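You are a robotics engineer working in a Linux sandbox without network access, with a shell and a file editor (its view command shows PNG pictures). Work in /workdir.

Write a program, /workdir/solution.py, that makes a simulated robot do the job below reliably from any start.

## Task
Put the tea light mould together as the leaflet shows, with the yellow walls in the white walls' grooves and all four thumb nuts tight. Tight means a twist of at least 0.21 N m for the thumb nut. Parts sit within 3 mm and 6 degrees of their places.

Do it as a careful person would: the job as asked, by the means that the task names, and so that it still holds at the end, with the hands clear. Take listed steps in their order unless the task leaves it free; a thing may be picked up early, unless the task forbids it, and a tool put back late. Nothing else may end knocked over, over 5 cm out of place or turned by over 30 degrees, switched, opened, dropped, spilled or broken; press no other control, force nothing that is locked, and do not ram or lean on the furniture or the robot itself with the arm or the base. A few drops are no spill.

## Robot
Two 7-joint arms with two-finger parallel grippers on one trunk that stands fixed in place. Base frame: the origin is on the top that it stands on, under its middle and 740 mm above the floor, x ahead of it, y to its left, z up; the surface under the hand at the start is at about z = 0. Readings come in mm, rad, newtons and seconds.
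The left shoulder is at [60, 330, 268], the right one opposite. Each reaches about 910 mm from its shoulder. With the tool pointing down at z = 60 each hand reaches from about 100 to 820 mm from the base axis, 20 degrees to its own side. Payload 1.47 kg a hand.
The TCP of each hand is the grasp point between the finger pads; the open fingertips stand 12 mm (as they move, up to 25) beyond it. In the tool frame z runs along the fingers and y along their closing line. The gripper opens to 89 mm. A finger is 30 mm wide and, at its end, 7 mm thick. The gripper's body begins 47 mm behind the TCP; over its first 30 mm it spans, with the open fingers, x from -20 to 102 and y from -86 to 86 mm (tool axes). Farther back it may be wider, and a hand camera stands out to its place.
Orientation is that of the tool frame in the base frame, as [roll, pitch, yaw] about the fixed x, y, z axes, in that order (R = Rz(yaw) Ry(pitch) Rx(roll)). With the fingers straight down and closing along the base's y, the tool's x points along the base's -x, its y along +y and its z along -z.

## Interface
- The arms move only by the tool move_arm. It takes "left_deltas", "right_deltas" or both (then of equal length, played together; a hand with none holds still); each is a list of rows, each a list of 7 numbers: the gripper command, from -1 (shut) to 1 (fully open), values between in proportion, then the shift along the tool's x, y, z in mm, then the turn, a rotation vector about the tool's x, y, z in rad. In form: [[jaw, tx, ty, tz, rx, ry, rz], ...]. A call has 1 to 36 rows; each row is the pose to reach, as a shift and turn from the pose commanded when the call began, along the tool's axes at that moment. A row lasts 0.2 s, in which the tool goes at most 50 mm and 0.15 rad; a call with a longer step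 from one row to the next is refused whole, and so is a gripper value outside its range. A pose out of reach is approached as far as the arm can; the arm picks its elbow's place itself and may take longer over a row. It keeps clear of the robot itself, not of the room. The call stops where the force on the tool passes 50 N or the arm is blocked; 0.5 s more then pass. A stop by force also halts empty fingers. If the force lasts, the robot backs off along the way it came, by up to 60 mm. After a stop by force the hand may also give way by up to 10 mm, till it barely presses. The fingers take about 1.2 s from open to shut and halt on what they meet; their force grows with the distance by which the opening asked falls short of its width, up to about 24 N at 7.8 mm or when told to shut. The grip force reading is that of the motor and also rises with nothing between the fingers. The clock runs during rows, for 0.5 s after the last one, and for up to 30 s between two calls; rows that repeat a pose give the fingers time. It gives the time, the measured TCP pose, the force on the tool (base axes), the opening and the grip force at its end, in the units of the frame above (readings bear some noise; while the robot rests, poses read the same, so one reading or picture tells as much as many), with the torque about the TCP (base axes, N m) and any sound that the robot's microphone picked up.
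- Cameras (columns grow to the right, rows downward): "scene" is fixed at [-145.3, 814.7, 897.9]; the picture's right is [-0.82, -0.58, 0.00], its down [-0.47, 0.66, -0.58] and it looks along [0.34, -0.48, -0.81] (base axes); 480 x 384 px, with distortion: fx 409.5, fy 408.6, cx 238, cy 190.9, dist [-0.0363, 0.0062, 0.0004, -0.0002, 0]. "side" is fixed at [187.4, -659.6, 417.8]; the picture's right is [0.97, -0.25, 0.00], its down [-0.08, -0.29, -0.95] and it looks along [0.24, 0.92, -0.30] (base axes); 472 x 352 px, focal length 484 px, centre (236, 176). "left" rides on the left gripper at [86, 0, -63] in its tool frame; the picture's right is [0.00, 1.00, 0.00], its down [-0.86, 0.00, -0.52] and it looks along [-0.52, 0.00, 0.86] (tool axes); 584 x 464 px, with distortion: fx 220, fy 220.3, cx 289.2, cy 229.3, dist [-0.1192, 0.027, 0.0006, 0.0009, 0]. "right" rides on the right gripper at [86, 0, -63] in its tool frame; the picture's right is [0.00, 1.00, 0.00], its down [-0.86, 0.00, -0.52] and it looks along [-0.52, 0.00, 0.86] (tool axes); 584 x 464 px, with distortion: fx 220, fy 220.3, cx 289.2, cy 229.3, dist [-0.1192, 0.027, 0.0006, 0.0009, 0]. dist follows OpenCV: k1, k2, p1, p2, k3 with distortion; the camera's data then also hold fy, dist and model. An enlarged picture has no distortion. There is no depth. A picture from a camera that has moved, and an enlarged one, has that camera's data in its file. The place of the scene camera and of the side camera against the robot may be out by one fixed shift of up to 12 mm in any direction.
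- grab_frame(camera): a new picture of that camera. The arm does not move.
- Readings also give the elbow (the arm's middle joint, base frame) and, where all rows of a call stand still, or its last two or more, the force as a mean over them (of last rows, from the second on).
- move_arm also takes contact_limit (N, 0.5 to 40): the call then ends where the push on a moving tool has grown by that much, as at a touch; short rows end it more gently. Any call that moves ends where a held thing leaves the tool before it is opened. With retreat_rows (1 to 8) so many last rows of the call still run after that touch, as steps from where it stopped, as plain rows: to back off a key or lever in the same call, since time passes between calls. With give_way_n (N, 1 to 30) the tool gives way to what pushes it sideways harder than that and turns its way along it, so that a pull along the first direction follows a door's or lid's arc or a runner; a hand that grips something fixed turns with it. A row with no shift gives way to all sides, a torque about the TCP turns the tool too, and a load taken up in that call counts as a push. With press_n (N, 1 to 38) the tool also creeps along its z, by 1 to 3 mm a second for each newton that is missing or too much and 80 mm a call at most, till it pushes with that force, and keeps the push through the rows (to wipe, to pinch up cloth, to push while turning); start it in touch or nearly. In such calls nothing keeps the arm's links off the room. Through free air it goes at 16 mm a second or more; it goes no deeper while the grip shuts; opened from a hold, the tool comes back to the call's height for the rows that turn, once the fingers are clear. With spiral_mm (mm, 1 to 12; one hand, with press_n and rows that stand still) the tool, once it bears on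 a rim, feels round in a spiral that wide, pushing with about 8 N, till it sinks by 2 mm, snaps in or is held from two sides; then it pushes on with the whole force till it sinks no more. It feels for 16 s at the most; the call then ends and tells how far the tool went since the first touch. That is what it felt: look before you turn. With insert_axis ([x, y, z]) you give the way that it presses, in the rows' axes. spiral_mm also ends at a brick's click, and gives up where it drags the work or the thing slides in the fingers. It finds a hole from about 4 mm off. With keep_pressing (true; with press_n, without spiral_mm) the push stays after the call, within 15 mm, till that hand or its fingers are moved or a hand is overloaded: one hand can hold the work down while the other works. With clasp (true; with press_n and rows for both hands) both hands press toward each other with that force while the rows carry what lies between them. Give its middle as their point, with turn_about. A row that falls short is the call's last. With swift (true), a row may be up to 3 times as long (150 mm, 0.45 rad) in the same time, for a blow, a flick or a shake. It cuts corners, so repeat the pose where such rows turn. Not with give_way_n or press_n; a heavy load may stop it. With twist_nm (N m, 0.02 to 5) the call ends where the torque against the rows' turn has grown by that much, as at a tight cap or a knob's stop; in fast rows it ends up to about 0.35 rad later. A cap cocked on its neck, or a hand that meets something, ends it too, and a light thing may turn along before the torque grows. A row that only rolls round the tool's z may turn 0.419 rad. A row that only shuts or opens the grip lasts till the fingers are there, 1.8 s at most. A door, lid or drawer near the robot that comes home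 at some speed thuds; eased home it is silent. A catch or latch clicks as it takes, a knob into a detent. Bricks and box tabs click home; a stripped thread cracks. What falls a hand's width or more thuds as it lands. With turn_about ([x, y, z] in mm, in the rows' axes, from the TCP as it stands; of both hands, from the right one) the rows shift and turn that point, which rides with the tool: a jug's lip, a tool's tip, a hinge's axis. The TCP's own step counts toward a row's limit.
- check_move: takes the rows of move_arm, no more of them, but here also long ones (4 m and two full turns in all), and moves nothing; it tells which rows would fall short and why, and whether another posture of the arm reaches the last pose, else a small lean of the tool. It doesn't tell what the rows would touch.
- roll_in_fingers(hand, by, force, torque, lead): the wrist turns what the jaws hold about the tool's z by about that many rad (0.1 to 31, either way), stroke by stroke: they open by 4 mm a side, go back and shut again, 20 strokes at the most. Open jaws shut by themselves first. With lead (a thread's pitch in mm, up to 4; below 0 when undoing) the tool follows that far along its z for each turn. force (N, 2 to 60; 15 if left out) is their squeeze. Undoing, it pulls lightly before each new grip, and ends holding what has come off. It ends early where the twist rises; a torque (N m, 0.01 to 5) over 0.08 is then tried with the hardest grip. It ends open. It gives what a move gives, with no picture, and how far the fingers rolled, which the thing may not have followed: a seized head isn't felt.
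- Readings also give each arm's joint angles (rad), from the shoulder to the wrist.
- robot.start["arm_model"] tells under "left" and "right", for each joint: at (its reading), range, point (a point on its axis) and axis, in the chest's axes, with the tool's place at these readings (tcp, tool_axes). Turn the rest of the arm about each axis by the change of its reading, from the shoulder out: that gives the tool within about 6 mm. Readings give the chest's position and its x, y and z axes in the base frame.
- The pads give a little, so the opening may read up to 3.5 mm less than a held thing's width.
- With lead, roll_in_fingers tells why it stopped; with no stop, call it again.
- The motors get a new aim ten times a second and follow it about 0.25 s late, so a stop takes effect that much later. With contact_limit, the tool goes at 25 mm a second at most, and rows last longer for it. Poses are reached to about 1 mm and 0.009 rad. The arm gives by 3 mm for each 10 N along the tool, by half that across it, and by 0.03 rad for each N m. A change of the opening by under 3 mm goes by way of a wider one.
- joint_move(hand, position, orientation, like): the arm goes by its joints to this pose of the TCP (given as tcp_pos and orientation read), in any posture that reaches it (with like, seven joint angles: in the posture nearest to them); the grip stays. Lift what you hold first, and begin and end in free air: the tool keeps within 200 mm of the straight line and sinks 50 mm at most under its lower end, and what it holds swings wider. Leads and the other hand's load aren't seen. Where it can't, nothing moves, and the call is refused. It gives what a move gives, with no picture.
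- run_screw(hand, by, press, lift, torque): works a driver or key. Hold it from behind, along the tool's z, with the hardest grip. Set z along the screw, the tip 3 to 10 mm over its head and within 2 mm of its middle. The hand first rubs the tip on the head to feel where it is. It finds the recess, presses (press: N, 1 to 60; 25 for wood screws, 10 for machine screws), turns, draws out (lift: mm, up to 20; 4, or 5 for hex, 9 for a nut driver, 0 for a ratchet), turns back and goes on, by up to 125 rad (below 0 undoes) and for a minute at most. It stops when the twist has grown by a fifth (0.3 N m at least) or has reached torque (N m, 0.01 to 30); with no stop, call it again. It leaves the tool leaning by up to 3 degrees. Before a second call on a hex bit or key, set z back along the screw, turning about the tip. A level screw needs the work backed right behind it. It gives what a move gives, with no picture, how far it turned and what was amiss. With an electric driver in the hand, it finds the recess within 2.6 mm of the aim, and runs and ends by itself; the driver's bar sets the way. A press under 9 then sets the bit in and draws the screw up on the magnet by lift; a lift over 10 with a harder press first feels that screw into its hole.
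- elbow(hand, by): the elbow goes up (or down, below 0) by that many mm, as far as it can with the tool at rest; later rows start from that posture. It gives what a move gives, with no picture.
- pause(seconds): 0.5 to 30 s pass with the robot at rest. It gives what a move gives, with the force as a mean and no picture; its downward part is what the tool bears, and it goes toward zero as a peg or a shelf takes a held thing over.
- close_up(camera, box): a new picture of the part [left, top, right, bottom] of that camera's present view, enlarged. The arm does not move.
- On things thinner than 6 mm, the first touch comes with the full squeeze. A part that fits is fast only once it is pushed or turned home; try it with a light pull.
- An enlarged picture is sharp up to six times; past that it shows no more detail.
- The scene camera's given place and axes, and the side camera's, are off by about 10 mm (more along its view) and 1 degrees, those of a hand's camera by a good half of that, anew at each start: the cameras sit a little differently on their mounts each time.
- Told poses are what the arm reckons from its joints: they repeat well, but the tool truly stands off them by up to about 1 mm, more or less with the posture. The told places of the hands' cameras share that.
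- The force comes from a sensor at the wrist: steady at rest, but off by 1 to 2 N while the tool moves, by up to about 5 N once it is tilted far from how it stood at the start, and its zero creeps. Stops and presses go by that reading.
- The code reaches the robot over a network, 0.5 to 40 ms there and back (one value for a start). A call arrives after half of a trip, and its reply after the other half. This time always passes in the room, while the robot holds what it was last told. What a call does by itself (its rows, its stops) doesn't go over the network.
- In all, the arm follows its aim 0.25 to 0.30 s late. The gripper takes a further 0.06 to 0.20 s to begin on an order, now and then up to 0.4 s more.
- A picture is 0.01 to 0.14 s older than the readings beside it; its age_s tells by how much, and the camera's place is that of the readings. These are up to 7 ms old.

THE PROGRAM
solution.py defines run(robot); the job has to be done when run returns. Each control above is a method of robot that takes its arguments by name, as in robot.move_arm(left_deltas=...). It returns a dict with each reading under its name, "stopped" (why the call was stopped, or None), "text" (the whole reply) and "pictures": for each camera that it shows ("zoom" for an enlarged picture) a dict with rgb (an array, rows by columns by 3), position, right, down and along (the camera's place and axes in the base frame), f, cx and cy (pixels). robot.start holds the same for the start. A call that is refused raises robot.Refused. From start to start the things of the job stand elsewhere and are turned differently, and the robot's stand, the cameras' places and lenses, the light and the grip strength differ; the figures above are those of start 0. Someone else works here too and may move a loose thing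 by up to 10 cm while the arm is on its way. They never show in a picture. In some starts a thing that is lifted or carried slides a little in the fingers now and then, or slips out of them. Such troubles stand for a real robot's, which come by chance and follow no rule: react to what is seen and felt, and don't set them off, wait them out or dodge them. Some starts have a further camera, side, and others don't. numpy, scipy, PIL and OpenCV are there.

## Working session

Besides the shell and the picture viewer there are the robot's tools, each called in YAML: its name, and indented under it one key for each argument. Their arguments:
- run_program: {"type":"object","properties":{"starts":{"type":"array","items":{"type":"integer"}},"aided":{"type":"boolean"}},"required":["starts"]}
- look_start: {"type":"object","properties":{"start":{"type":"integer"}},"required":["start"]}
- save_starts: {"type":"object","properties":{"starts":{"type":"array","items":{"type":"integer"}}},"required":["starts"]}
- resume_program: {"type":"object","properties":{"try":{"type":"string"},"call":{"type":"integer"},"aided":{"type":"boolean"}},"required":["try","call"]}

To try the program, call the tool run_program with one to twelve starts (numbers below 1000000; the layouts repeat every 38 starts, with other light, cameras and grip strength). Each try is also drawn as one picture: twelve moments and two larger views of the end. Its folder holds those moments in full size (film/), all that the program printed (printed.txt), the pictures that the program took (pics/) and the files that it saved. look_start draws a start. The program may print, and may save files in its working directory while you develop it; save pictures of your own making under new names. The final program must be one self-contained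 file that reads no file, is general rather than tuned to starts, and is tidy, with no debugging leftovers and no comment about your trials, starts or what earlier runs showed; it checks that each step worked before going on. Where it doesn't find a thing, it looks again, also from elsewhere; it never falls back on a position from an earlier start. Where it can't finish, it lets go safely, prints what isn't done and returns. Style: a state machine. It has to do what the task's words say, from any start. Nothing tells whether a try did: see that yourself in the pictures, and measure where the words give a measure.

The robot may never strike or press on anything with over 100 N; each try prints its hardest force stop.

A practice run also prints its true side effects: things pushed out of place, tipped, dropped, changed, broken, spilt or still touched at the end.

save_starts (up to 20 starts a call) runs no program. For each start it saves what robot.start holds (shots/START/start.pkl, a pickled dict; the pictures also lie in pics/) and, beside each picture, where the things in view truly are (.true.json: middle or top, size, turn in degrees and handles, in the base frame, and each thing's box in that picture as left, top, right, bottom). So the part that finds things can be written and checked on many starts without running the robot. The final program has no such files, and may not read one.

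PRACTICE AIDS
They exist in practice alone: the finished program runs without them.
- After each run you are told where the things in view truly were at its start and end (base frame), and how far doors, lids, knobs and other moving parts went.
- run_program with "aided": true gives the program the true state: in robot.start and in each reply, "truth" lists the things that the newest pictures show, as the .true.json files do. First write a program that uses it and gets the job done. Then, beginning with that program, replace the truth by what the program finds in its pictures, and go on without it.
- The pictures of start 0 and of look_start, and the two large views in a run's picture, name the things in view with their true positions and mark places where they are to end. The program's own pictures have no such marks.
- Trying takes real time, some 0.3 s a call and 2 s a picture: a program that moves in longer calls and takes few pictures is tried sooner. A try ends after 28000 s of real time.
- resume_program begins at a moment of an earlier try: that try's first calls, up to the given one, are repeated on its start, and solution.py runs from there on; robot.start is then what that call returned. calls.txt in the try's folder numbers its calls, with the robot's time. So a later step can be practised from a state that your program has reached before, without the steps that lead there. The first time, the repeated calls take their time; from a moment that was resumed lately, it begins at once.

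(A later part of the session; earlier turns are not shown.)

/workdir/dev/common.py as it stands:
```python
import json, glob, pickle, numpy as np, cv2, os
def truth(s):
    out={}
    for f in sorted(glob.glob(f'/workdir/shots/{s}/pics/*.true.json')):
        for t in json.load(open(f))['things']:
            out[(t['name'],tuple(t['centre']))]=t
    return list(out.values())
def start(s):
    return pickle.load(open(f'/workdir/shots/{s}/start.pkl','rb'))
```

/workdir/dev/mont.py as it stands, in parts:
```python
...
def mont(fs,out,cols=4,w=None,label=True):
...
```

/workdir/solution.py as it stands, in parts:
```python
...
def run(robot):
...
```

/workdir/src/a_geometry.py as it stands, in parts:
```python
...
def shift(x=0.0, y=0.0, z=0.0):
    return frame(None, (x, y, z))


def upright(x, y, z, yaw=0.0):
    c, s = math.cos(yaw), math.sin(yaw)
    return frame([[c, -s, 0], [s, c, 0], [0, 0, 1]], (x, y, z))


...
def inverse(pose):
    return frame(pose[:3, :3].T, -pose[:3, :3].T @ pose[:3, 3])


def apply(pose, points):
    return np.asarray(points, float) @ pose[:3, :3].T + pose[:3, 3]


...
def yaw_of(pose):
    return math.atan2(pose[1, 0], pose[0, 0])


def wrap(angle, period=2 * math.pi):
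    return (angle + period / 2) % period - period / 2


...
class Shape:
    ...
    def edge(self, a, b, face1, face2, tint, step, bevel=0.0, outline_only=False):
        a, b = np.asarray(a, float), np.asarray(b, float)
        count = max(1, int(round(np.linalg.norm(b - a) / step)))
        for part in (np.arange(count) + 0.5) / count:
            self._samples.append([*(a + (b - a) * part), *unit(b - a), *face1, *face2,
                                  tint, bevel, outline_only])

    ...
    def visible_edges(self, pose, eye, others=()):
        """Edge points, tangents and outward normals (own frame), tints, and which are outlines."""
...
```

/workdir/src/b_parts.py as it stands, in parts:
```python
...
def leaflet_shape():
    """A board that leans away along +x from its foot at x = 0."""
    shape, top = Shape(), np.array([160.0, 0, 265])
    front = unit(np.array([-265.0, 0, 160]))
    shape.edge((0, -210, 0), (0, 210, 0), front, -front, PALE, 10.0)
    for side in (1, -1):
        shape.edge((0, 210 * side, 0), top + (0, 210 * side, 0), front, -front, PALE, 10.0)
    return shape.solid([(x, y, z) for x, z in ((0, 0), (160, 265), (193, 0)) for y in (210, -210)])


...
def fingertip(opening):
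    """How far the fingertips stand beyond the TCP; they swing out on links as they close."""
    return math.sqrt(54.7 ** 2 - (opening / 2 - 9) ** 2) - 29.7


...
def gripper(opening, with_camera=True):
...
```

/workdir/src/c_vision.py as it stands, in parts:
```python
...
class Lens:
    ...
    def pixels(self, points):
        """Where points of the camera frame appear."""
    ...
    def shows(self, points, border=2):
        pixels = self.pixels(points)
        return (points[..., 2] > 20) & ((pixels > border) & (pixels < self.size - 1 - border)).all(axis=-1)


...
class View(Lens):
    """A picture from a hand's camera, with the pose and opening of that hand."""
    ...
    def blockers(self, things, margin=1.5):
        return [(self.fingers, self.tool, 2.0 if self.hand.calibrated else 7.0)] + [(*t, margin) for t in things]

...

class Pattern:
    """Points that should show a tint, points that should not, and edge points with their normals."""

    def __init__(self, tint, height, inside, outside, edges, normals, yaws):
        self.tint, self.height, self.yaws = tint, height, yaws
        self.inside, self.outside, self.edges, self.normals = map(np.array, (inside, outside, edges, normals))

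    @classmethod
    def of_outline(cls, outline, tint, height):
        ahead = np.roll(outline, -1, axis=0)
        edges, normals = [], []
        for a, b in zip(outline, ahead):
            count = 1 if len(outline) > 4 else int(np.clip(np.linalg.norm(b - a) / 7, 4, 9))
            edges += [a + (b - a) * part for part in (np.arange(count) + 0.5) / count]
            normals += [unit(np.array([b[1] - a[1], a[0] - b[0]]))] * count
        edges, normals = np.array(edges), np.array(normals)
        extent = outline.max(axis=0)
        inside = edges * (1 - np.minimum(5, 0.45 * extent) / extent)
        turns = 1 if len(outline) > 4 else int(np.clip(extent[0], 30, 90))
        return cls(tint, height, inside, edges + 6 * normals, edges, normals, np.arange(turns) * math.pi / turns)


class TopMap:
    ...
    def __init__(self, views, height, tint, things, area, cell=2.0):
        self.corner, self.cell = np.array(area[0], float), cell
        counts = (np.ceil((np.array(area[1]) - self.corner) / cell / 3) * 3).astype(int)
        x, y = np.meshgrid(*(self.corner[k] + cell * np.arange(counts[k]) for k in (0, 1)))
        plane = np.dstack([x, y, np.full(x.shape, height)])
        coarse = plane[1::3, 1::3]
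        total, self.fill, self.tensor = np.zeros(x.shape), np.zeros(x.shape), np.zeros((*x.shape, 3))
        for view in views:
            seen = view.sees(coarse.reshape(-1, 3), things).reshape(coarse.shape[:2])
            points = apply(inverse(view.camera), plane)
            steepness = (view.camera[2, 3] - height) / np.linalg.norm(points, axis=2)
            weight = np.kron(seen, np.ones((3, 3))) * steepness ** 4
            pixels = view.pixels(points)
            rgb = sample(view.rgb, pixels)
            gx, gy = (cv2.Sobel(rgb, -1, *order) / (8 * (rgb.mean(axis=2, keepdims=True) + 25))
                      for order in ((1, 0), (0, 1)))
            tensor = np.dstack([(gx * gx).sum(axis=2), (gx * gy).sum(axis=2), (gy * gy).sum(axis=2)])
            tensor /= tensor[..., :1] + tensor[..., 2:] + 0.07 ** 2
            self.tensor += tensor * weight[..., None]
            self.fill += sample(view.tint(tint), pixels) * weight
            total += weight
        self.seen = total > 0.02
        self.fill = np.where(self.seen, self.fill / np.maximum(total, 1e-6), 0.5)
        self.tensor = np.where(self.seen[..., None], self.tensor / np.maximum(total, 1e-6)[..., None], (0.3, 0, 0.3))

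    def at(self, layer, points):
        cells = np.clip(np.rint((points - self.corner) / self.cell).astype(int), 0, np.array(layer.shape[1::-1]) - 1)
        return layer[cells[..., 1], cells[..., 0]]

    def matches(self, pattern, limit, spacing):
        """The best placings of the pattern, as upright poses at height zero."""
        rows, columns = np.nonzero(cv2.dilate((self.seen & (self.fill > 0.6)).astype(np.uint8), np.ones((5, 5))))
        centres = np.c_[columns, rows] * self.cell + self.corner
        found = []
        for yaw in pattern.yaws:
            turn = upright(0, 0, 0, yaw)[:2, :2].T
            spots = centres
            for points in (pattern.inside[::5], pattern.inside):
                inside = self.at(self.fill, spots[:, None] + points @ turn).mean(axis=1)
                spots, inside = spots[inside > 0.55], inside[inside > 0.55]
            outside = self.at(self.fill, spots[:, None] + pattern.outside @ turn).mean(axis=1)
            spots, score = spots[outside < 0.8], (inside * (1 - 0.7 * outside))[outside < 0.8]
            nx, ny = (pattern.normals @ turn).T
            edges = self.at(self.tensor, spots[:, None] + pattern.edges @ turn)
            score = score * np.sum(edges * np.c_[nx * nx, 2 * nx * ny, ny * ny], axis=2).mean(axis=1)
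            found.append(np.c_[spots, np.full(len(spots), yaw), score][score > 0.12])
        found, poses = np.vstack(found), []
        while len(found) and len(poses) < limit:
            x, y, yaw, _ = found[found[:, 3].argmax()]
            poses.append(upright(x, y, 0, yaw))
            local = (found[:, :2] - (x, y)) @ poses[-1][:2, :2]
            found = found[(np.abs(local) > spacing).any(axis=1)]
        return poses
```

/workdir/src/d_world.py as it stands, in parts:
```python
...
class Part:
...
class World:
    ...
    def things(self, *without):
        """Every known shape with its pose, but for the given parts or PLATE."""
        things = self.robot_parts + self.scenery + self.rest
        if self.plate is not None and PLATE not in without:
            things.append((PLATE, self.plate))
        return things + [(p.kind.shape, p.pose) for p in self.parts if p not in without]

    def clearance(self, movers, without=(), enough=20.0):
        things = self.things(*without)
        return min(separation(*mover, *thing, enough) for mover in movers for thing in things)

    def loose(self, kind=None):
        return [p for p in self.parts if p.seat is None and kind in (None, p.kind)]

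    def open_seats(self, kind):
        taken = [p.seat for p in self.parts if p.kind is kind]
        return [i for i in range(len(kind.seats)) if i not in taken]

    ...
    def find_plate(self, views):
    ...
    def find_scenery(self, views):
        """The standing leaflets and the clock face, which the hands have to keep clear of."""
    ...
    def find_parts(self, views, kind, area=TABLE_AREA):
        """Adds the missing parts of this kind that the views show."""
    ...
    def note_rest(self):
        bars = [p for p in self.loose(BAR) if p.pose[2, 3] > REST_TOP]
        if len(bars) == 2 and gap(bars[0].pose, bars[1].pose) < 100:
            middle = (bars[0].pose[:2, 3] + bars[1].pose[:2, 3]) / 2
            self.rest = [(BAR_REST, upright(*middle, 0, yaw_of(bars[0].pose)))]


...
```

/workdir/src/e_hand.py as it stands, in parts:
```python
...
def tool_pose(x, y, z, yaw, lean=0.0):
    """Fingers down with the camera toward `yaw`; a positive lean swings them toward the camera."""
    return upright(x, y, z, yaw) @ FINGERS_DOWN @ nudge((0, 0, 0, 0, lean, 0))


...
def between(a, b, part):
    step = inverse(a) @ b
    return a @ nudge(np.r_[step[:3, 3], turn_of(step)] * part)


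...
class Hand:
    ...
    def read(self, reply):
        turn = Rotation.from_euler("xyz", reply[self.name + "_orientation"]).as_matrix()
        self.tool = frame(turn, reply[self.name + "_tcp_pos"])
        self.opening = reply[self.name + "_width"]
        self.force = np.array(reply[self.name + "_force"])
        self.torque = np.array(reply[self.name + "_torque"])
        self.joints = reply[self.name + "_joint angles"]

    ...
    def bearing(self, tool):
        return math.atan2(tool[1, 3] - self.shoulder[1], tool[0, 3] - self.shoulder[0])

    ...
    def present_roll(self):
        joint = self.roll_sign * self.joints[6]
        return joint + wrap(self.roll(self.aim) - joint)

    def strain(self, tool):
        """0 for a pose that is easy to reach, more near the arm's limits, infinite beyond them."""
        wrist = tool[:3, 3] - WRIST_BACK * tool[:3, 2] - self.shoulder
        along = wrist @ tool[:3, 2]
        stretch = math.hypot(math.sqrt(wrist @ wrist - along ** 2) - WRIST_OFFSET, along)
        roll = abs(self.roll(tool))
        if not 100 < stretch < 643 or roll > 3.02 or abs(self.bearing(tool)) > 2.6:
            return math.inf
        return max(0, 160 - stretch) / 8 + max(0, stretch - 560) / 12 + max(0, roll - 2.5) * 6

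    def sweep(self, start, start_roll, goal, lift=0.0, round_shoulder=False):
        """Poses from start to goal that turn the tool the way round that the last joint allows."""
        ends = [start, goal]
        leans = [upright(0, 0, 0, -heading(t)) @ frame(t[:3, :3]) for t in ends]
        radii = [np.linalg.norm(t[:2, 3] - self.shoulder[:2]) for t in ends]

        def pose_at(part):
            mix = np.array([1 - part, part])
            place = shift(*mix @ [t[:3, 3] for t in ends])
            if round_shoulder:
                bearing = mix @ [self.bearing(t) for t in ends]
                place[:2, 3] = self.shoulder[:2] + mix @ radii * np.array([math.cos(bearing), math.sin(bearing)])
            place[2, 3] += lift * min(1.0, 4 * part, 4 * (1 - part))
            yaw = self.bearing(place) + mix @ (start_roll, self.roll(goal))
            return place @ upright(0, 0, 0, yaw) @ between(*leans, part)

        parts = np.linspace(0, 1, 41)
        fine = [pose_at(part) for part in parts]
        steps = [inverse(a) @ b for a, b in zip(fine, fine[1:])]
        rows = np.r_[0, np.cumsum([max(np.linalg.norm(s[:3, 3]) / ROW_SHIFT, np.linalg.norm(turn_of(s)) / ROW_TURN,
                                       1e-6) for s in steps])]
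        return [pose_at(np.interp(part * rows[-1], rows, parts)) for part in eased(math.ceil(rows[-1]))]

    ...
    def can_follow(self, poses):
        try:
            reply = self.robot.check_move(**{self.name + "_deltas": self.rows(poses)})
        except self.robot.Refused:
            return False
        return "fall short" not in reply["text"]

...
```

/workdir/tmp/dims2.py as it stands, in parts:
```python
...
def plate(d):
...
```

View /workdir/tmp/a.png

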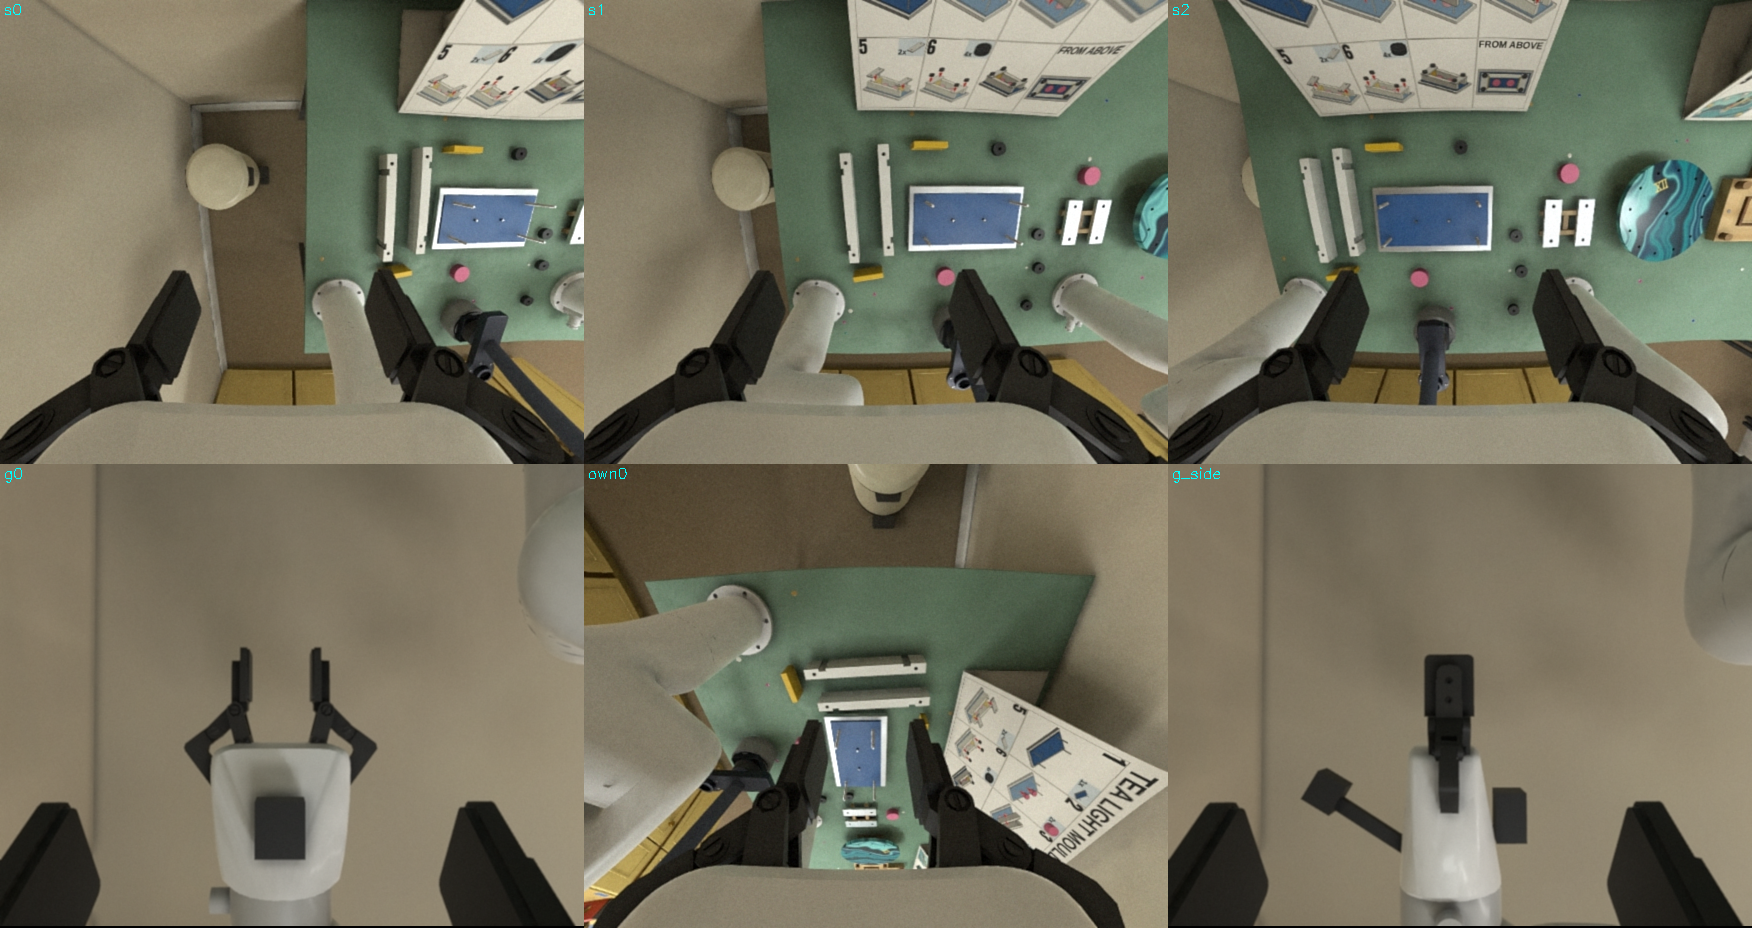

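```bash
cd /workdir && df -h . | tail -1 && cat > dev/build.py <<'E'
import glob,sys
def source(dev=True):
    s=''.join(open(f).read() for f in sorted(glob.glob('/workdir/src/*.py')))
    return s
if __name__=='__main__':
    s=source()
    for extra in sys.argv[1:]: s+='\n\n'+open(extra).read()
    open('/workdir/solution.py','w').write(s)
    compile(s,'solution.py','exec'); print(len(s.splitlines()),'lines')
E
cat > dev/S.py <<'E'
"""loads src/*.py as one module"""
import glob
for _f in sorted(glob.glob('/workdir/src/*.py')):
    exec(compile(open(_f).read(),_f,'exec'),globals())
NAMES={'mould core':CORE,'long mould wall':LONG_WALL,'short mould wall':SHORT_WALL,'clamp bar':BAR,'thumb nut':NUT}
def true_pose(t):
    k=NAMES.get(t['name']); yaw=math.radians(t['yaw'])
    if k in (SHORT_WALL,BAR): yaw+=math.pi/2
    z=t['foot_top_z'][0]+k.height/2 if k else 0
    return upright(t['centre'][0],t['centre'][1],z,yaw)
def draw(view,items,k=1.5,hidden=()):
    im=cv2.resize(np.ascontiguousarray(np.clip(view.rgb,0,255).astype(np.uint8)[:,:,::-1]),None,fx=k,fy=k,interpolation=cv2.INTER_CUBIC)
    cam=view.camera
    for shape,pose,col in items:
        if len(shape._samples): pts=shape.visible_edges(pose,cam[:3,3],view.blockers(hidden))[0]
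        else: pts=shape.skin
        q=apply(inverse(cam)@pose,pts); q=q[view.shows(q)]
        for u,v in (view.pixels(q)+.5)*k-.5: cv2.circle(im,(int(round(u*16)),int(round(v*16))),14,col,-1,cv2.LINE_AA,4)
    return im
np.set_printoptions(precision=2,suppress=True,linewidth=170)
E
cat > dev/t_start.py <<'E'
import sys,time; sys.path.insert(0,'/workdir/dev')
from common import *; from S import *; from mont import mont
class R: pass
ims=[]
for s in map(int,sys.argv[1:]):
    r=R(); r.start=start(s); hands=[Hand(r,n) for n in('left','right')]
    views=[View(r.start['pictures'][h.name],h) for h in hands]
    w=World(hands); t0=time.time()
    w.find_scenery(views); t1=time.time()
    ok=w.find_plate(views); t2=time.time()
    for k in LEAFLET_ORDER: w.find_parts(views,k)
    t3=time.time()
    T=truth(s); out=[]
    if ok:
        t=[t for t in T if t['name']=='mould plate'][0]; out.append(f"plate {gap(w.plate,true_pose(t)):.0f}")
    for p in w.parts:
        t=min((t for t in T if NAMES.get(t['name']) is p.kind),key=lambda t:gap(p.pose,true_pose(t)))
        e=gap(p.pose,true_pose(t)); dy=0 if p.kind.symmetry is None else np.degrees(wrap(yaw_of(p.pose)-yaw_of(true_pose(t)),2*np.pi/len(p.kind.symmetry)))
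        out.append(f"{p.kind.name[:1]}{p.kind.name.split()[1][0]}{e:.0f}"+(f"/{dy:.0f}" if abs(dy)>2 else '')+('!!!' if e>15 else ''))
    print(s,[('L' if sh is LEAFLET else 'C') for sh,_ in w.scenery],len(w.parts),' '.join(out),f'{t1-t0:.1f} {t2-t1:.1f} {t3-t2:.1f}',flush=True)
    for v in views: ims.append(draw(v,[(sh,p,(0,0,255)) for sh,p in w.things() if len(sh._samples)]))
mont(ims[:6],'tmp/a.png',2,876)
E
python3 dev/t_start.py 0 1 2; python3 - <<'E'
import sys; sys.path.insert(0,'/workdir/dev')
from common import *
a=np.array([np.r_[start(s)['left_tcp_pos'],start(s)['right_tcp_pos'],start(s)['left_joint angles'][6],start(s)['right_joint angles'][6]] for s in range(38)])
print(a.min(0),a.max(0)); print(start(0).keys()); print(start(0)['arm_model']['left'].keys(), start(0)['arm_model']['left']['range'])
E
```

```text
/dev/vda        252G  1.6G   80G   2% /
0 ['C'] 12 plate 8 mc9 mc6 lw10 lw8 sw9 sw9/2 cb8 cb8 tn8 tn9 tn498!!! tn6 2.9 0.3 24.5
1 ['C'] 6 plate 7 sw1/3 cb6 cb5 tn4 tn2 tn5 2.9 0.3 23.9
2 ['L'] 10 plate 5 mc7 lw8 sw6 sw7 cb6 cb6 tn5 tn6 tn5 tn6 3.5 0.3 19.9
[  68.1    128.8    255.5    348.2   -243.3    252.1     -2.791   -2.683] [545.4   730.5   363.5   502.4    85.6   362.      2.773  -2.241]
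dict_keys(['stopped', 'text', 't', 'left_tcp_pos', 'left_orientation', 'left_force', 'left_torque', 'left_width', 'left_gripper_force', 'left_joint angles', 'left_elbow', 'right_tcp_pos', 'right_orientation', 'right_force', 'right_torque', 'right_width', 'right_gripper_force', 'right_joint angles', 'right_elbow', 'chest position', 'chest axes', 'pictures', 'arm_model'])
dict_keys(['at', 'range', 'point', 'axis', 'slides', 'tcp', 'tool_axes']) [[-3.05433, 3.05433], [-2.02458, 2.05949], [-3.05433, 3.05433], [-0.05236, 3.15905], [-3.05433, 3.05433], [-1.65806, 3.10669], [-3.05433, 3.05433]]
```

View /workdir/tmp/a.png

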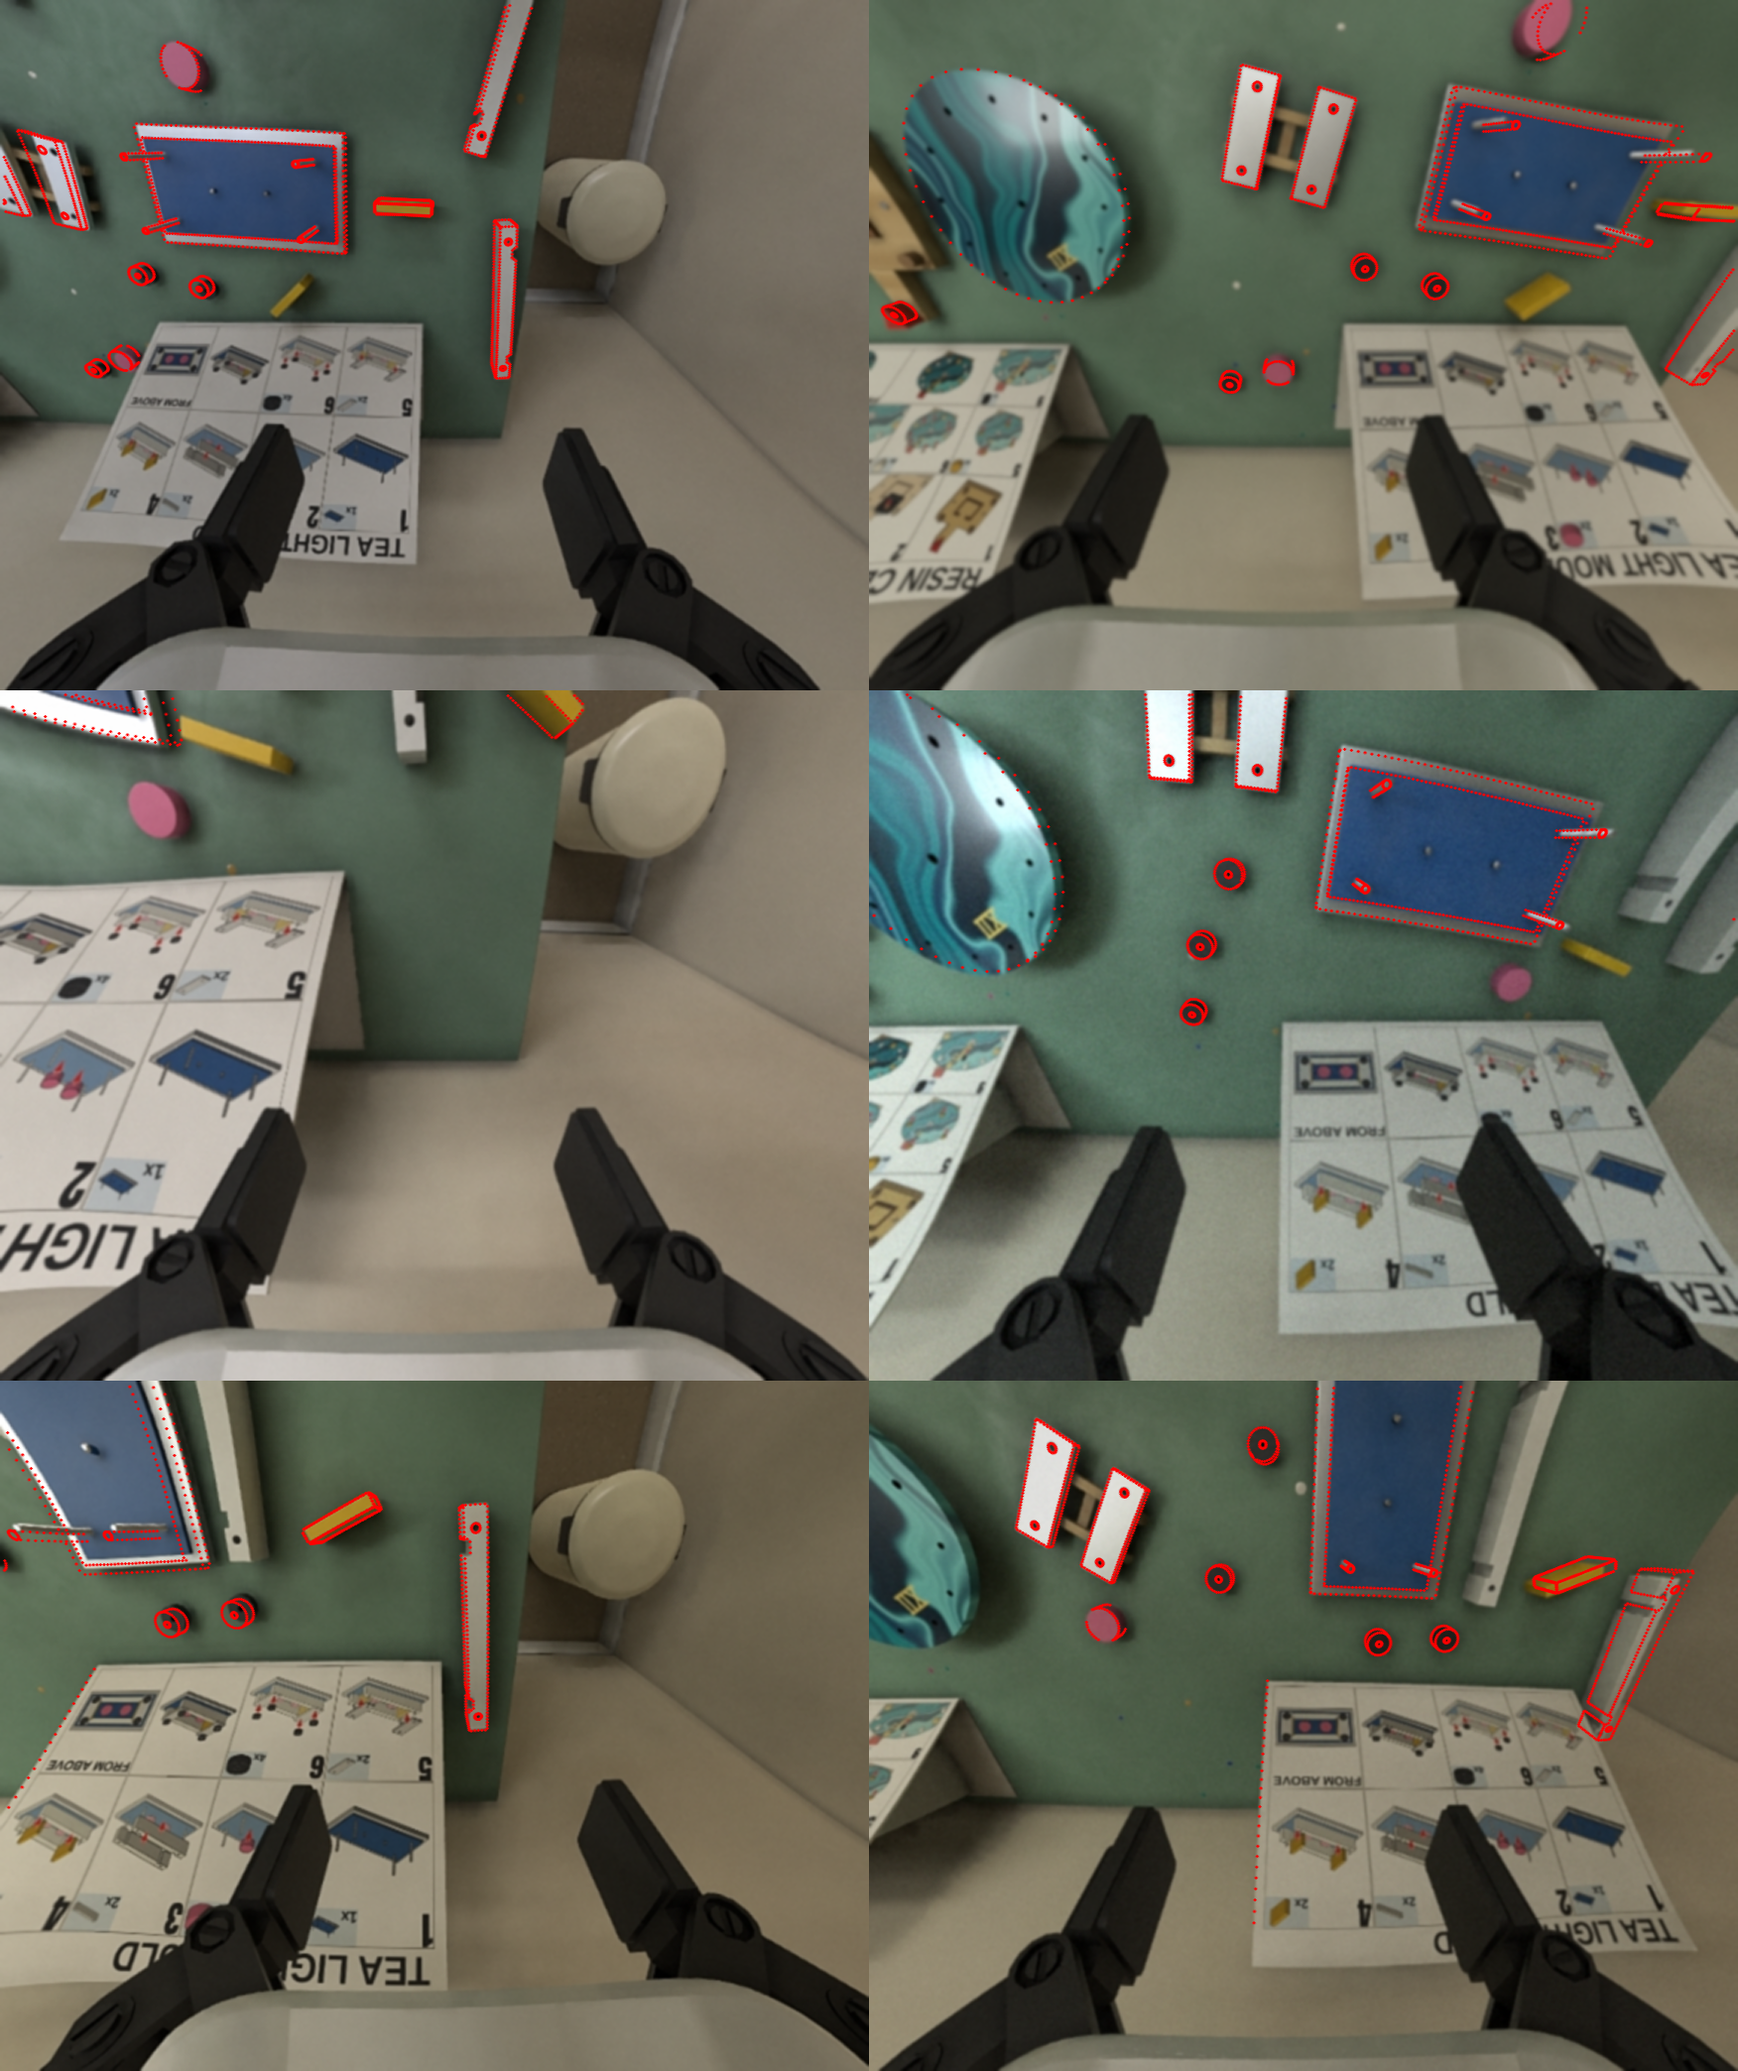

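```bash
cd /workdir && cat > dev/prof.py <<'E'
import cProfile,pstats,sys,runpy
f=sys.argv[1]; sys.argv=sys.argv[1:]
cProfile.run(f"runpy.run_path('{f}',run_name='__main__')",'/tmp/p')
pstats.Stats('/tmp/p').sort_stats('tottime').print_stats(8)
E
python3 dev/prof.py dev/t_start.py 0 | tail -18
```

```text
Wed Dec 23 10:43:03 2026    /tmp/p

         1062025 function calls (1047113 primitive calls) in 36.024 seconds

   Ordered by: internal time
   List reduced from 2385 to 8 due to restriction <8>

   ncalls  tottime  percall  cumtime  percall filename:lineno(function)
     1264   10.875    0.009   16.421    0.013 /workdir/src/c_vision.py:297(at)
        8    9.228    1.154   29.096    3.637 /workdir/src/c_vision.py:301(matches)
    29962    5.364    0.000    5.364    0.000 {method 'reduce' of 'numpy.ufunc' objects}
     2582    0.878    0.000    2.046    0.001 /workdir/src/a_geometry.py:142(hides)
     5478    0.798    0.000    0.798    0.000 {method 'astype' of 'numpy.ndarray' objects}
      728    0.438    0.001    0.438    0.001 {method 'read' of '_io.BufferedReader' objects}
     1331    0.375    0.000    0.375    0.000 /workdir/src/c_vision.py:192(agreement)
```

```bash
cd /workdir && python3 - <<'E'
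import re
p='src/b_parts.py'; s=open(p).read()
s=s.replace("shape.edge((0, -210, 0), (0, 210, 0), front, -front, PALE, 10.0)","shape.edge((0, -210, 0), (0, 210, 0), front, -UP, PALE, 10.0)")
s=s.replace("top + (0, 210 * side, 0), front, -front, PALE, 10.0)","top + (0, 210 * side, 0), front, (0, side, 0), PALE, 10.0)")
open(p,'w').write(s)
p='src/c_vision.py'; s=open(p).read()
i=s.index("    def at(self, layer, points):")
s=s[:i]+'''    def matches(self, pattern, limit, spacing):
        """The best placings of the pattern, as upright poses at height zero."""
        pad = int(np.linalg.norm(pattern.outside, axis=1).max() / self.cell) + 2
        fill = np.pad(self.fill, pad, constant_values=0.5)
        tensor = np.dstack([np.pad(self.tensor[..., k], pad, constant_values=v) for k, v in enumerate(NO_EDGE)])
        width, fill, tensor = fill.shape[1], fill.ravel(), tensor.reshape(-1, 3)
        tinted = cv2.dilate((self.seen & (self.fill > 0.6)).astype(np.uint8), np.ones((5, 5)))
        centres = np.flatnonzero(np.pad(tinted, pad))
        found = []
        for yaw in pattern.yaws:
            turn = upright(0, 0, 0, yaw)[:2, :2].T
            inner, outer, edges = (np.rint(points @ turn / self.cell).astype(int) @ (1, width)
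                                   for points in (pattern.inside, pattern.outside, pattern.edges))
            spots = centres[fill[centres[:, None] + inner[::4]].mean(axis=1) > 0.5]
            spots = spots[fill[spots[:, None] + outer[::3]].mean(axis=1) < 0.85]
            inside, outside = (fill[spots[:, None] + offsets].mean(axis=1) for offsets in (inner, outer))
            likely = (inside > 0.55) & (outside < 0.8)
            spots, score = spots[likely], (inside * (1 - 0.7 * outside))[likely]
            nx, ny = (pattern.normals @ turn).T
            score *= np.einsum("ijk,jk->i", tensor[spots[:, None] + edges], np.c_[nx * nx, 2 * nx * ny, ny * ny])
            score /= len(edges)
            places = (np.c_[spots % width, spots // width] - pad) * self.cell + self.corner
            found.append(np.c_[places, np.full(len(spots), yaw), score][score > 0.12])
        found, poses = np.vstack(found), []
        while len(found) and len(poses) < limit:
            x, y, yaw, _ = found[found[:, 3].argmax()]
            poses.append(upright(x, y, 0, yaw))
            local = (found[:, :2] - (x, y)) @ poses[-1][:2, :2]
            found = found[(np.abs(local) > spacing).any(axis=1)]
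        return poses
'''
s=s.replace("self.tensor / np.maximum(total, 1e-6)[..., None], (0.3, 0, 0.3))","self.tensor / np.maximum(total, 1e-6)[..., None], NO_EDGE)")
s=s.replace('''class Pattern:
''','''NO_EDGE = (0.3, 0.0, 0.3)       # the edge tensor that is assumed where no camera sees the table


class Pattern:
''')
open(p,'w').write(s)
E
python3 dev/t_start.py 0 1 2 3 4 5; python3 - <<'E'
import sys; sys.path.insert(0,'/workdir/dev')
from common import *
from collections import defaultdict
d=defaultdict(list)
for s in range(38):
    for t in truth(s): d[t['name']].append(t['centre'][:2])
for k,v in d.items(): v=np.array(v); print(k,len(v),v.min(0),v.max(0))
E
```

```text
0 ['L', 'L', 'L', 'C'] 12 plate 8 mc9 mc6 lw10 lw8 sw9 sw8 cb8 cb8 tn8 tn9 tn498!!! tn6 1.8 0.4 5.7
1 ['L', 'L', 'C'] 6 sw1/3 cb6 cb5 tn4 tn2 tn5 1.3 0.2 5.0
2 ['L'] 9 plate 5 mc7 lw8 sw7 cb6 cb6 tn5 tn6 tn5 tn6 1.5 0.2 6.2
3 ['L', 'L', 'C'] 11 plate 3 mc8 lw3 lw2 sw1 sw1 cb3 cb3 tn3 tn2 tn3 tn3 1.7 0.5 7.0
4 ['L'] 7 plate 2 mc2 lw3 sw2 sw2 cb525/-22!!! tn3 tn2 1.3 0.2 6.9
5 ['L', 'L', 'C'] 7 plate 3 mc2 lw4 lw6 sw5 cb4 cb4 tn539!!! 1.4 0.4 7.5
mould plate 38 [179.  -4.] [377. 426.]
mould core 76 [  47. -367.] [572. 453.]
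long mould wall 76 [84. 62.] [486. 682.]
short mould wall 76 [42. 19.] [545. 721.]
clamp bar 76 [ 112. -348.] [400. 221.]
thumb nut 152 [  11. -380.] [597. 385.]
clamp bar rest 36 [ 141. -311.] [399. 104.]
resin clock face 15 [ 286. -500.] [ 336. -100.]
mould leaflet 36 [555.  -1.] [633. 304.]
clock face block 1 [ 286. -100.] [ 286. -100.]
clock leaflet 1 [ 580. -355.] [ 580. -355.]
```

```bash
cd /workdir && cat > src/f_plan.py <<'E'


# ----------------------------------------------------------------------------
# Planning: which hand, which hold, which seat, and by which way
# ----------------------------------------------------------------------------

CARRY_HEIGHT = 105.0        # of a carried part's underside: over the studs and nuts
HOVER = 95.0                # how far back from a hold the hand looks before it goes in
LEANS = (0.0, 0.25, -0.25, 0.5, -0.5, 0.75, -0.75)
ROUND_YAWS = np.arange(24) * math.pi / 12


def hold(kind, lean, offset):
    """The tool's pose in the frame of a part that it holds."""
    corner = -7.0 * np.sign(lean)
    height = kind.tip_height - kind.height / 2 + 8.0 * abs(math.sin(lean))
    return tool_pose(offset, 0, height, 0.0, lean) @ shift(-corner, 0, -fingertip(kind.width))


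def raised(pose, by):
    return shift(z=by) @ pose


class Station:
    """A tool pose at which a part is taken or left, with the opening of the fingers there."""

    def __init__(self, tool, opening, cost, seat=None):
        self.tool, self.opening, self.cost, self.seat = tool, opening, cost, seat


class Plan:
    def __init__(self, hand, part, grip, pick, place, cost, plate):
        self.hand, self.part, self.pick, self.place, self.cost = hand, part, pick, place, cost
        self.on_part = inverse(part.pose) @ pick.tool       # the tool in the frame of the lying part
        self.in_hand = inverse(grip)                        # the held part in the tool's frame
        self.target = inverse(plate) @ place.tool @ self.in_hand    # where it goes, in the plate's frame

    def over(self, tool):
        """The tool pose raised so that the held part is at carrying height."""
        underside = apply(tool @ self.in_hand, self.part.kind.shape.corners)[:, 2].min()
        return raised(tool, max(CARRY_HEIGHT - underside, 0.0))


class Planner:
    def __init__(self, world, hands):
        self.world, self.hands = world, hands

    # --- ways ---

    def room(self, tool, opening, load=None, enough=12.0):
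        """The clearance of the gripper at a pose, and of its load: (part, pose in the tool's frame)."""
        movers = [(gripper(round(opening)), tool)]
        if load is None:
            return self.world.clearance(movers, (), enough)
        return self.world.clearance(movers + [(load[0].kind.shape, tool @ load[1])], [load[0]], enough)

    def ways(self, hand, start, start_roll, goal, opening, load=None):
        """Lists of poses from start to goal that stay in reach and clear of everything known."""
        needed = min(self.room(pose, opening, load) for pose in (start, goal)) - 1.0
        for lift, round_shoulder in itertools.product((0.0, 70.0, 170.0), (False, True)):
            poses = hand.sweep(start, start_roll, goal, lift, round_shoulder)
            limit = max(hand.stretch_strain(start), hand.stretch_strain(goal)) + 3
            if all(hand.stretch_strain(p) <= limit and self.room(p, opening, load) >= needed for p in poses):
                yield poses

    def rehearse(self, plan):
        """Whether the arm can go through the whole plan."""
        hand, load = plan.hand, (plan.part, plan.in_hand)
        hover, lifted, over = plan.pick.tool @ shift(z=-HOVER), plan.over(plan.pick.tool), plan.over(plan.place.tool)
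        there = hand.sweep(hand.aim, hand.present_roll(), hover, round_shoulder=True)
        across = next(self.ways(hand, lifted, hand.roll(lifted), over, plan.part.kind.width, load), None)
        if across is None:
            return False
        return hand.can_follow(thinned(there, 12) + [plan.pick.tool, lifted] + thinned(across, 16) + [plan.place.tool])

    # --- holds ---

    def station(self, hand, part, tool, way_out, seat=None):
        """The station at a tool pose, or None if the arm does not reach it or the gripper does not fit."""
        cost = max(hand.strain(tool), hand.strain(way_out)) + 0.15 * abs(hand.roll(tool))
        if cost == math.inf:
            return None
        stations = []
        for play, price in ((16, 0.0), (10, 1.0), (6, 3.0)):
            opening = min(part.kind.width + play, FULL_OPENING)
            shape = gripper(round(opening))
            room = self.world.clearance([(shape, between(tool, way_out, share)) for share in (0, 0.3, 1)], [part], 8.0)
            if room > 0.7:
                stations.append(Station(tool, opening, cost + price + (8.0 - room) ** 2 / 10, seat))
            if room > 5:
                break
        return min(stations, key=lambda s: s.cost, default=None)

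    def picks(self, hand, part, grip):
        turns = ROUND_YAWS if part.kind.symmetry is None else part.kind.symmetry
        tools = [part.pose @ upright(0, 0, 0, turn) @ grip for turn in turns]
        return [s for s in (self.station(hand, part, tool, tool @ shift(z=-HOVER)) for tool in tools) if s]

    def places(self, hand, part, grip):
        kind, stations = part.kind, []
        turns = ROUND_YAWS if kind.symmetry is None else kind.symmetry
        for seat, turn in itertools.product(self.world.open_seats(kind), turns):
            tool = self.world.plate @ kind.seats[seat] @ upright(0, 0, 0, turn) @ grip
            stations.append(self.station(hand, part, tool, raised(tool, 70), seat))
        return [s for s in stations if s]

    @staticmethod
    def grips(kind, upright_only=False):
        """Holds with their price, the plainest first."""
        offsets = (0.0, 30.0, -30.0) if kind is LONG_WALL else (0.0,)
        sides = (0.0, math.pi) if kind.symmetry == (0,) else (0.0,)
        grips = [(8 * abs(lean) + abs(offset) / 8, upright(0, 0, 0, side) @ hold(kind, lean, offset))
                 for lean, offset, side in itertools.product(LEANS[:1] if upright_only else LEANS, offsets, sides)]
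        return sorted(grips, key=lambda grip: grip[0])

    def direct_plans(self, part):
        """Plans that take the part straight to a seat, the best first."""
        plans = []
        for (price, grip), hand in itertools.product(self.grips(part.kind, part.kind is NUT), self.hands):
            price += 0.0 if hand.calibrated else 3.0
            if len(plans) > 3 and price > min(plan.cost for plan in plans) + 1:
                continue
            picks = self.picks(hand, part, grip)
            places = self.places(hand, part, grip) if picks else []
            for pick, place in itertools.product(picks, places):
                turning = abs(hand.roll(pick.tool) - hand.roll(place.tool))
                cost = price + pick.cost + place.cost + 0.1 * turning + gap(pick.tool, place.tool) / 1000
                plans.append(Plan(hand, part, grip, pick, place, cost, self.world.plate))
        return plans

    def best(self, plans, tries=10):
        """The cheapest plan that the arm can go through; plans like one that it cannot are put off."""
        for _ in range(min(tries, len(plans))):
            plan = min(plans, key=lambda p: p.cost)
            if self.rehearse(plan):
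                return plan
            plans.remove(plan)
            for other in plans:
                other.cost += 1.5 * (other.pick is plan.pick) + 1.5 * (other.place is plan.place)
        return None


def thinned(poses, count):
    return [poses[int(i)] for i in np.linspace(len(poses) - 1, 0, min(count, len(poses)), endpoint=False)[::-1]]
E
python3 - <<'E'
p='/workdir/src/e_hand.py'; s=open(p).read()
old=s[s.index("    def strain(self, tool):"):s.index("    def sweep(self")]
new='''    def stretch_strain(self, tool):
        """0 where the wrist is easy to place, more near the arm's limits, infinite beyond them."""
        wrist = tool[:3, 3] - WRIST_BACK * tool[:3, 2] - self.shoulder
        along = wrist @ tool[:3, 2]
        stretch = math.hypot(math.sqrt(wrist @ wrist - along ** 2) - WRIST_OFFSET, along)
        if not 100 < stretch < 643 or abs(self.bearing(tool)) > 2.6:
            return math.inf
        return max(0, 160 - stretch) / 8 + max(0, stretch - 560) / 12

    def strain(self, tool):
        roll = abs(self.roll(tool))
        return self.stretch_strain(tool) + (max(0, roll - 2.5) * 6 if roll < 3.0 else math.inf)

'''
s=s.replace(old,new); open(p,'w').write(s)
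E
cat > dev/t_plan.py <<'E'
import sys,time; sys.path.insert(0,'/workdir/dev')
from common import *; from S import *
class R:
    def check_move(s,**k): return {'text':'ok'}
    Refused=Exception
def true_world(s):
    r=R(); r.start=start(s); hands=[Hand(r,n) for n in('left','right')]
    w=World(hands)
    for t in truth(s):
        if t['name'] in NAMES: w.parts.append(Part(NAMES[t['name']],true_pose(t)))
        elif t['name']=='mould plate': w.plate=true_pose(t)
        elif 'leaflet' in t['name']: w.scenery.append((LEAFLET,upright(*t['centre'][:2],0,math.radians(t['yaw']+90))@shift(x=-96)))
        elif t['name']=='resin clock face': w.scenery.append((CLOCK,shift(*t['centre'][:2])))
    w.note_rest(); hands[0].calibrated=True
    return w,hands
if __name__=='__main__':
  for s in map(int,sys.argv[1:]):
    w,hands=true_world(s); P=Planner(w,hands); out=[]; t0=time.time()
    for k in LEAFLET_ORDER:
        while w.open_seats(k) and w.loose(k):
            plan=P.best([p for part in w.loose(k) for p in P.direct_plans(part)])
            if plan is None:
                part=w.loose(k)[0]; out.append(f"NONE:{k.name}{part.pose[:2,3].round()}"); seat=w.open_seats(k)[0]; part.on_plate=k.seats[seat]
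            else:
                part=plan.part; seat=plan.place.seat; part.on_plate=plan.target; plan.hand.calibrated=True
                lean=math.asin(np.clip(plan.pick.tool[2,0],-1,1))
                out.append(f"{plan.hand.name[0]}{plan.cost:.0f}"+(f"/{lean:.2f}" if abs(lean)>.1 else ''))
            part.seat=seat; part.pose=w.plate@part.on_plate
        out.append('|')
    print(s,' '.join(out),f'{time.time()-t0:.0f}s',flush=True)
E
timeout 550 python3 dev/t_plan.py 0 1 2
```

```text
0 l1 l5/-0.50 | l5 l5/-0.25 | l3 l3 | l3 l4 | l1 l2 l2 l5 | 20s
1 l1 l1 | l4/-0.25 l4/-0.25 | l3 l3 | l3 l4 | l1 l3 r5 NONE:thumb nut[ 83. -50.] | 20s
2 l1 l3/0.25 | l4 l5/0.25 | l3 r6 | l3 r6/-0.25 | r1 l1 l1 r2 | 30s
```

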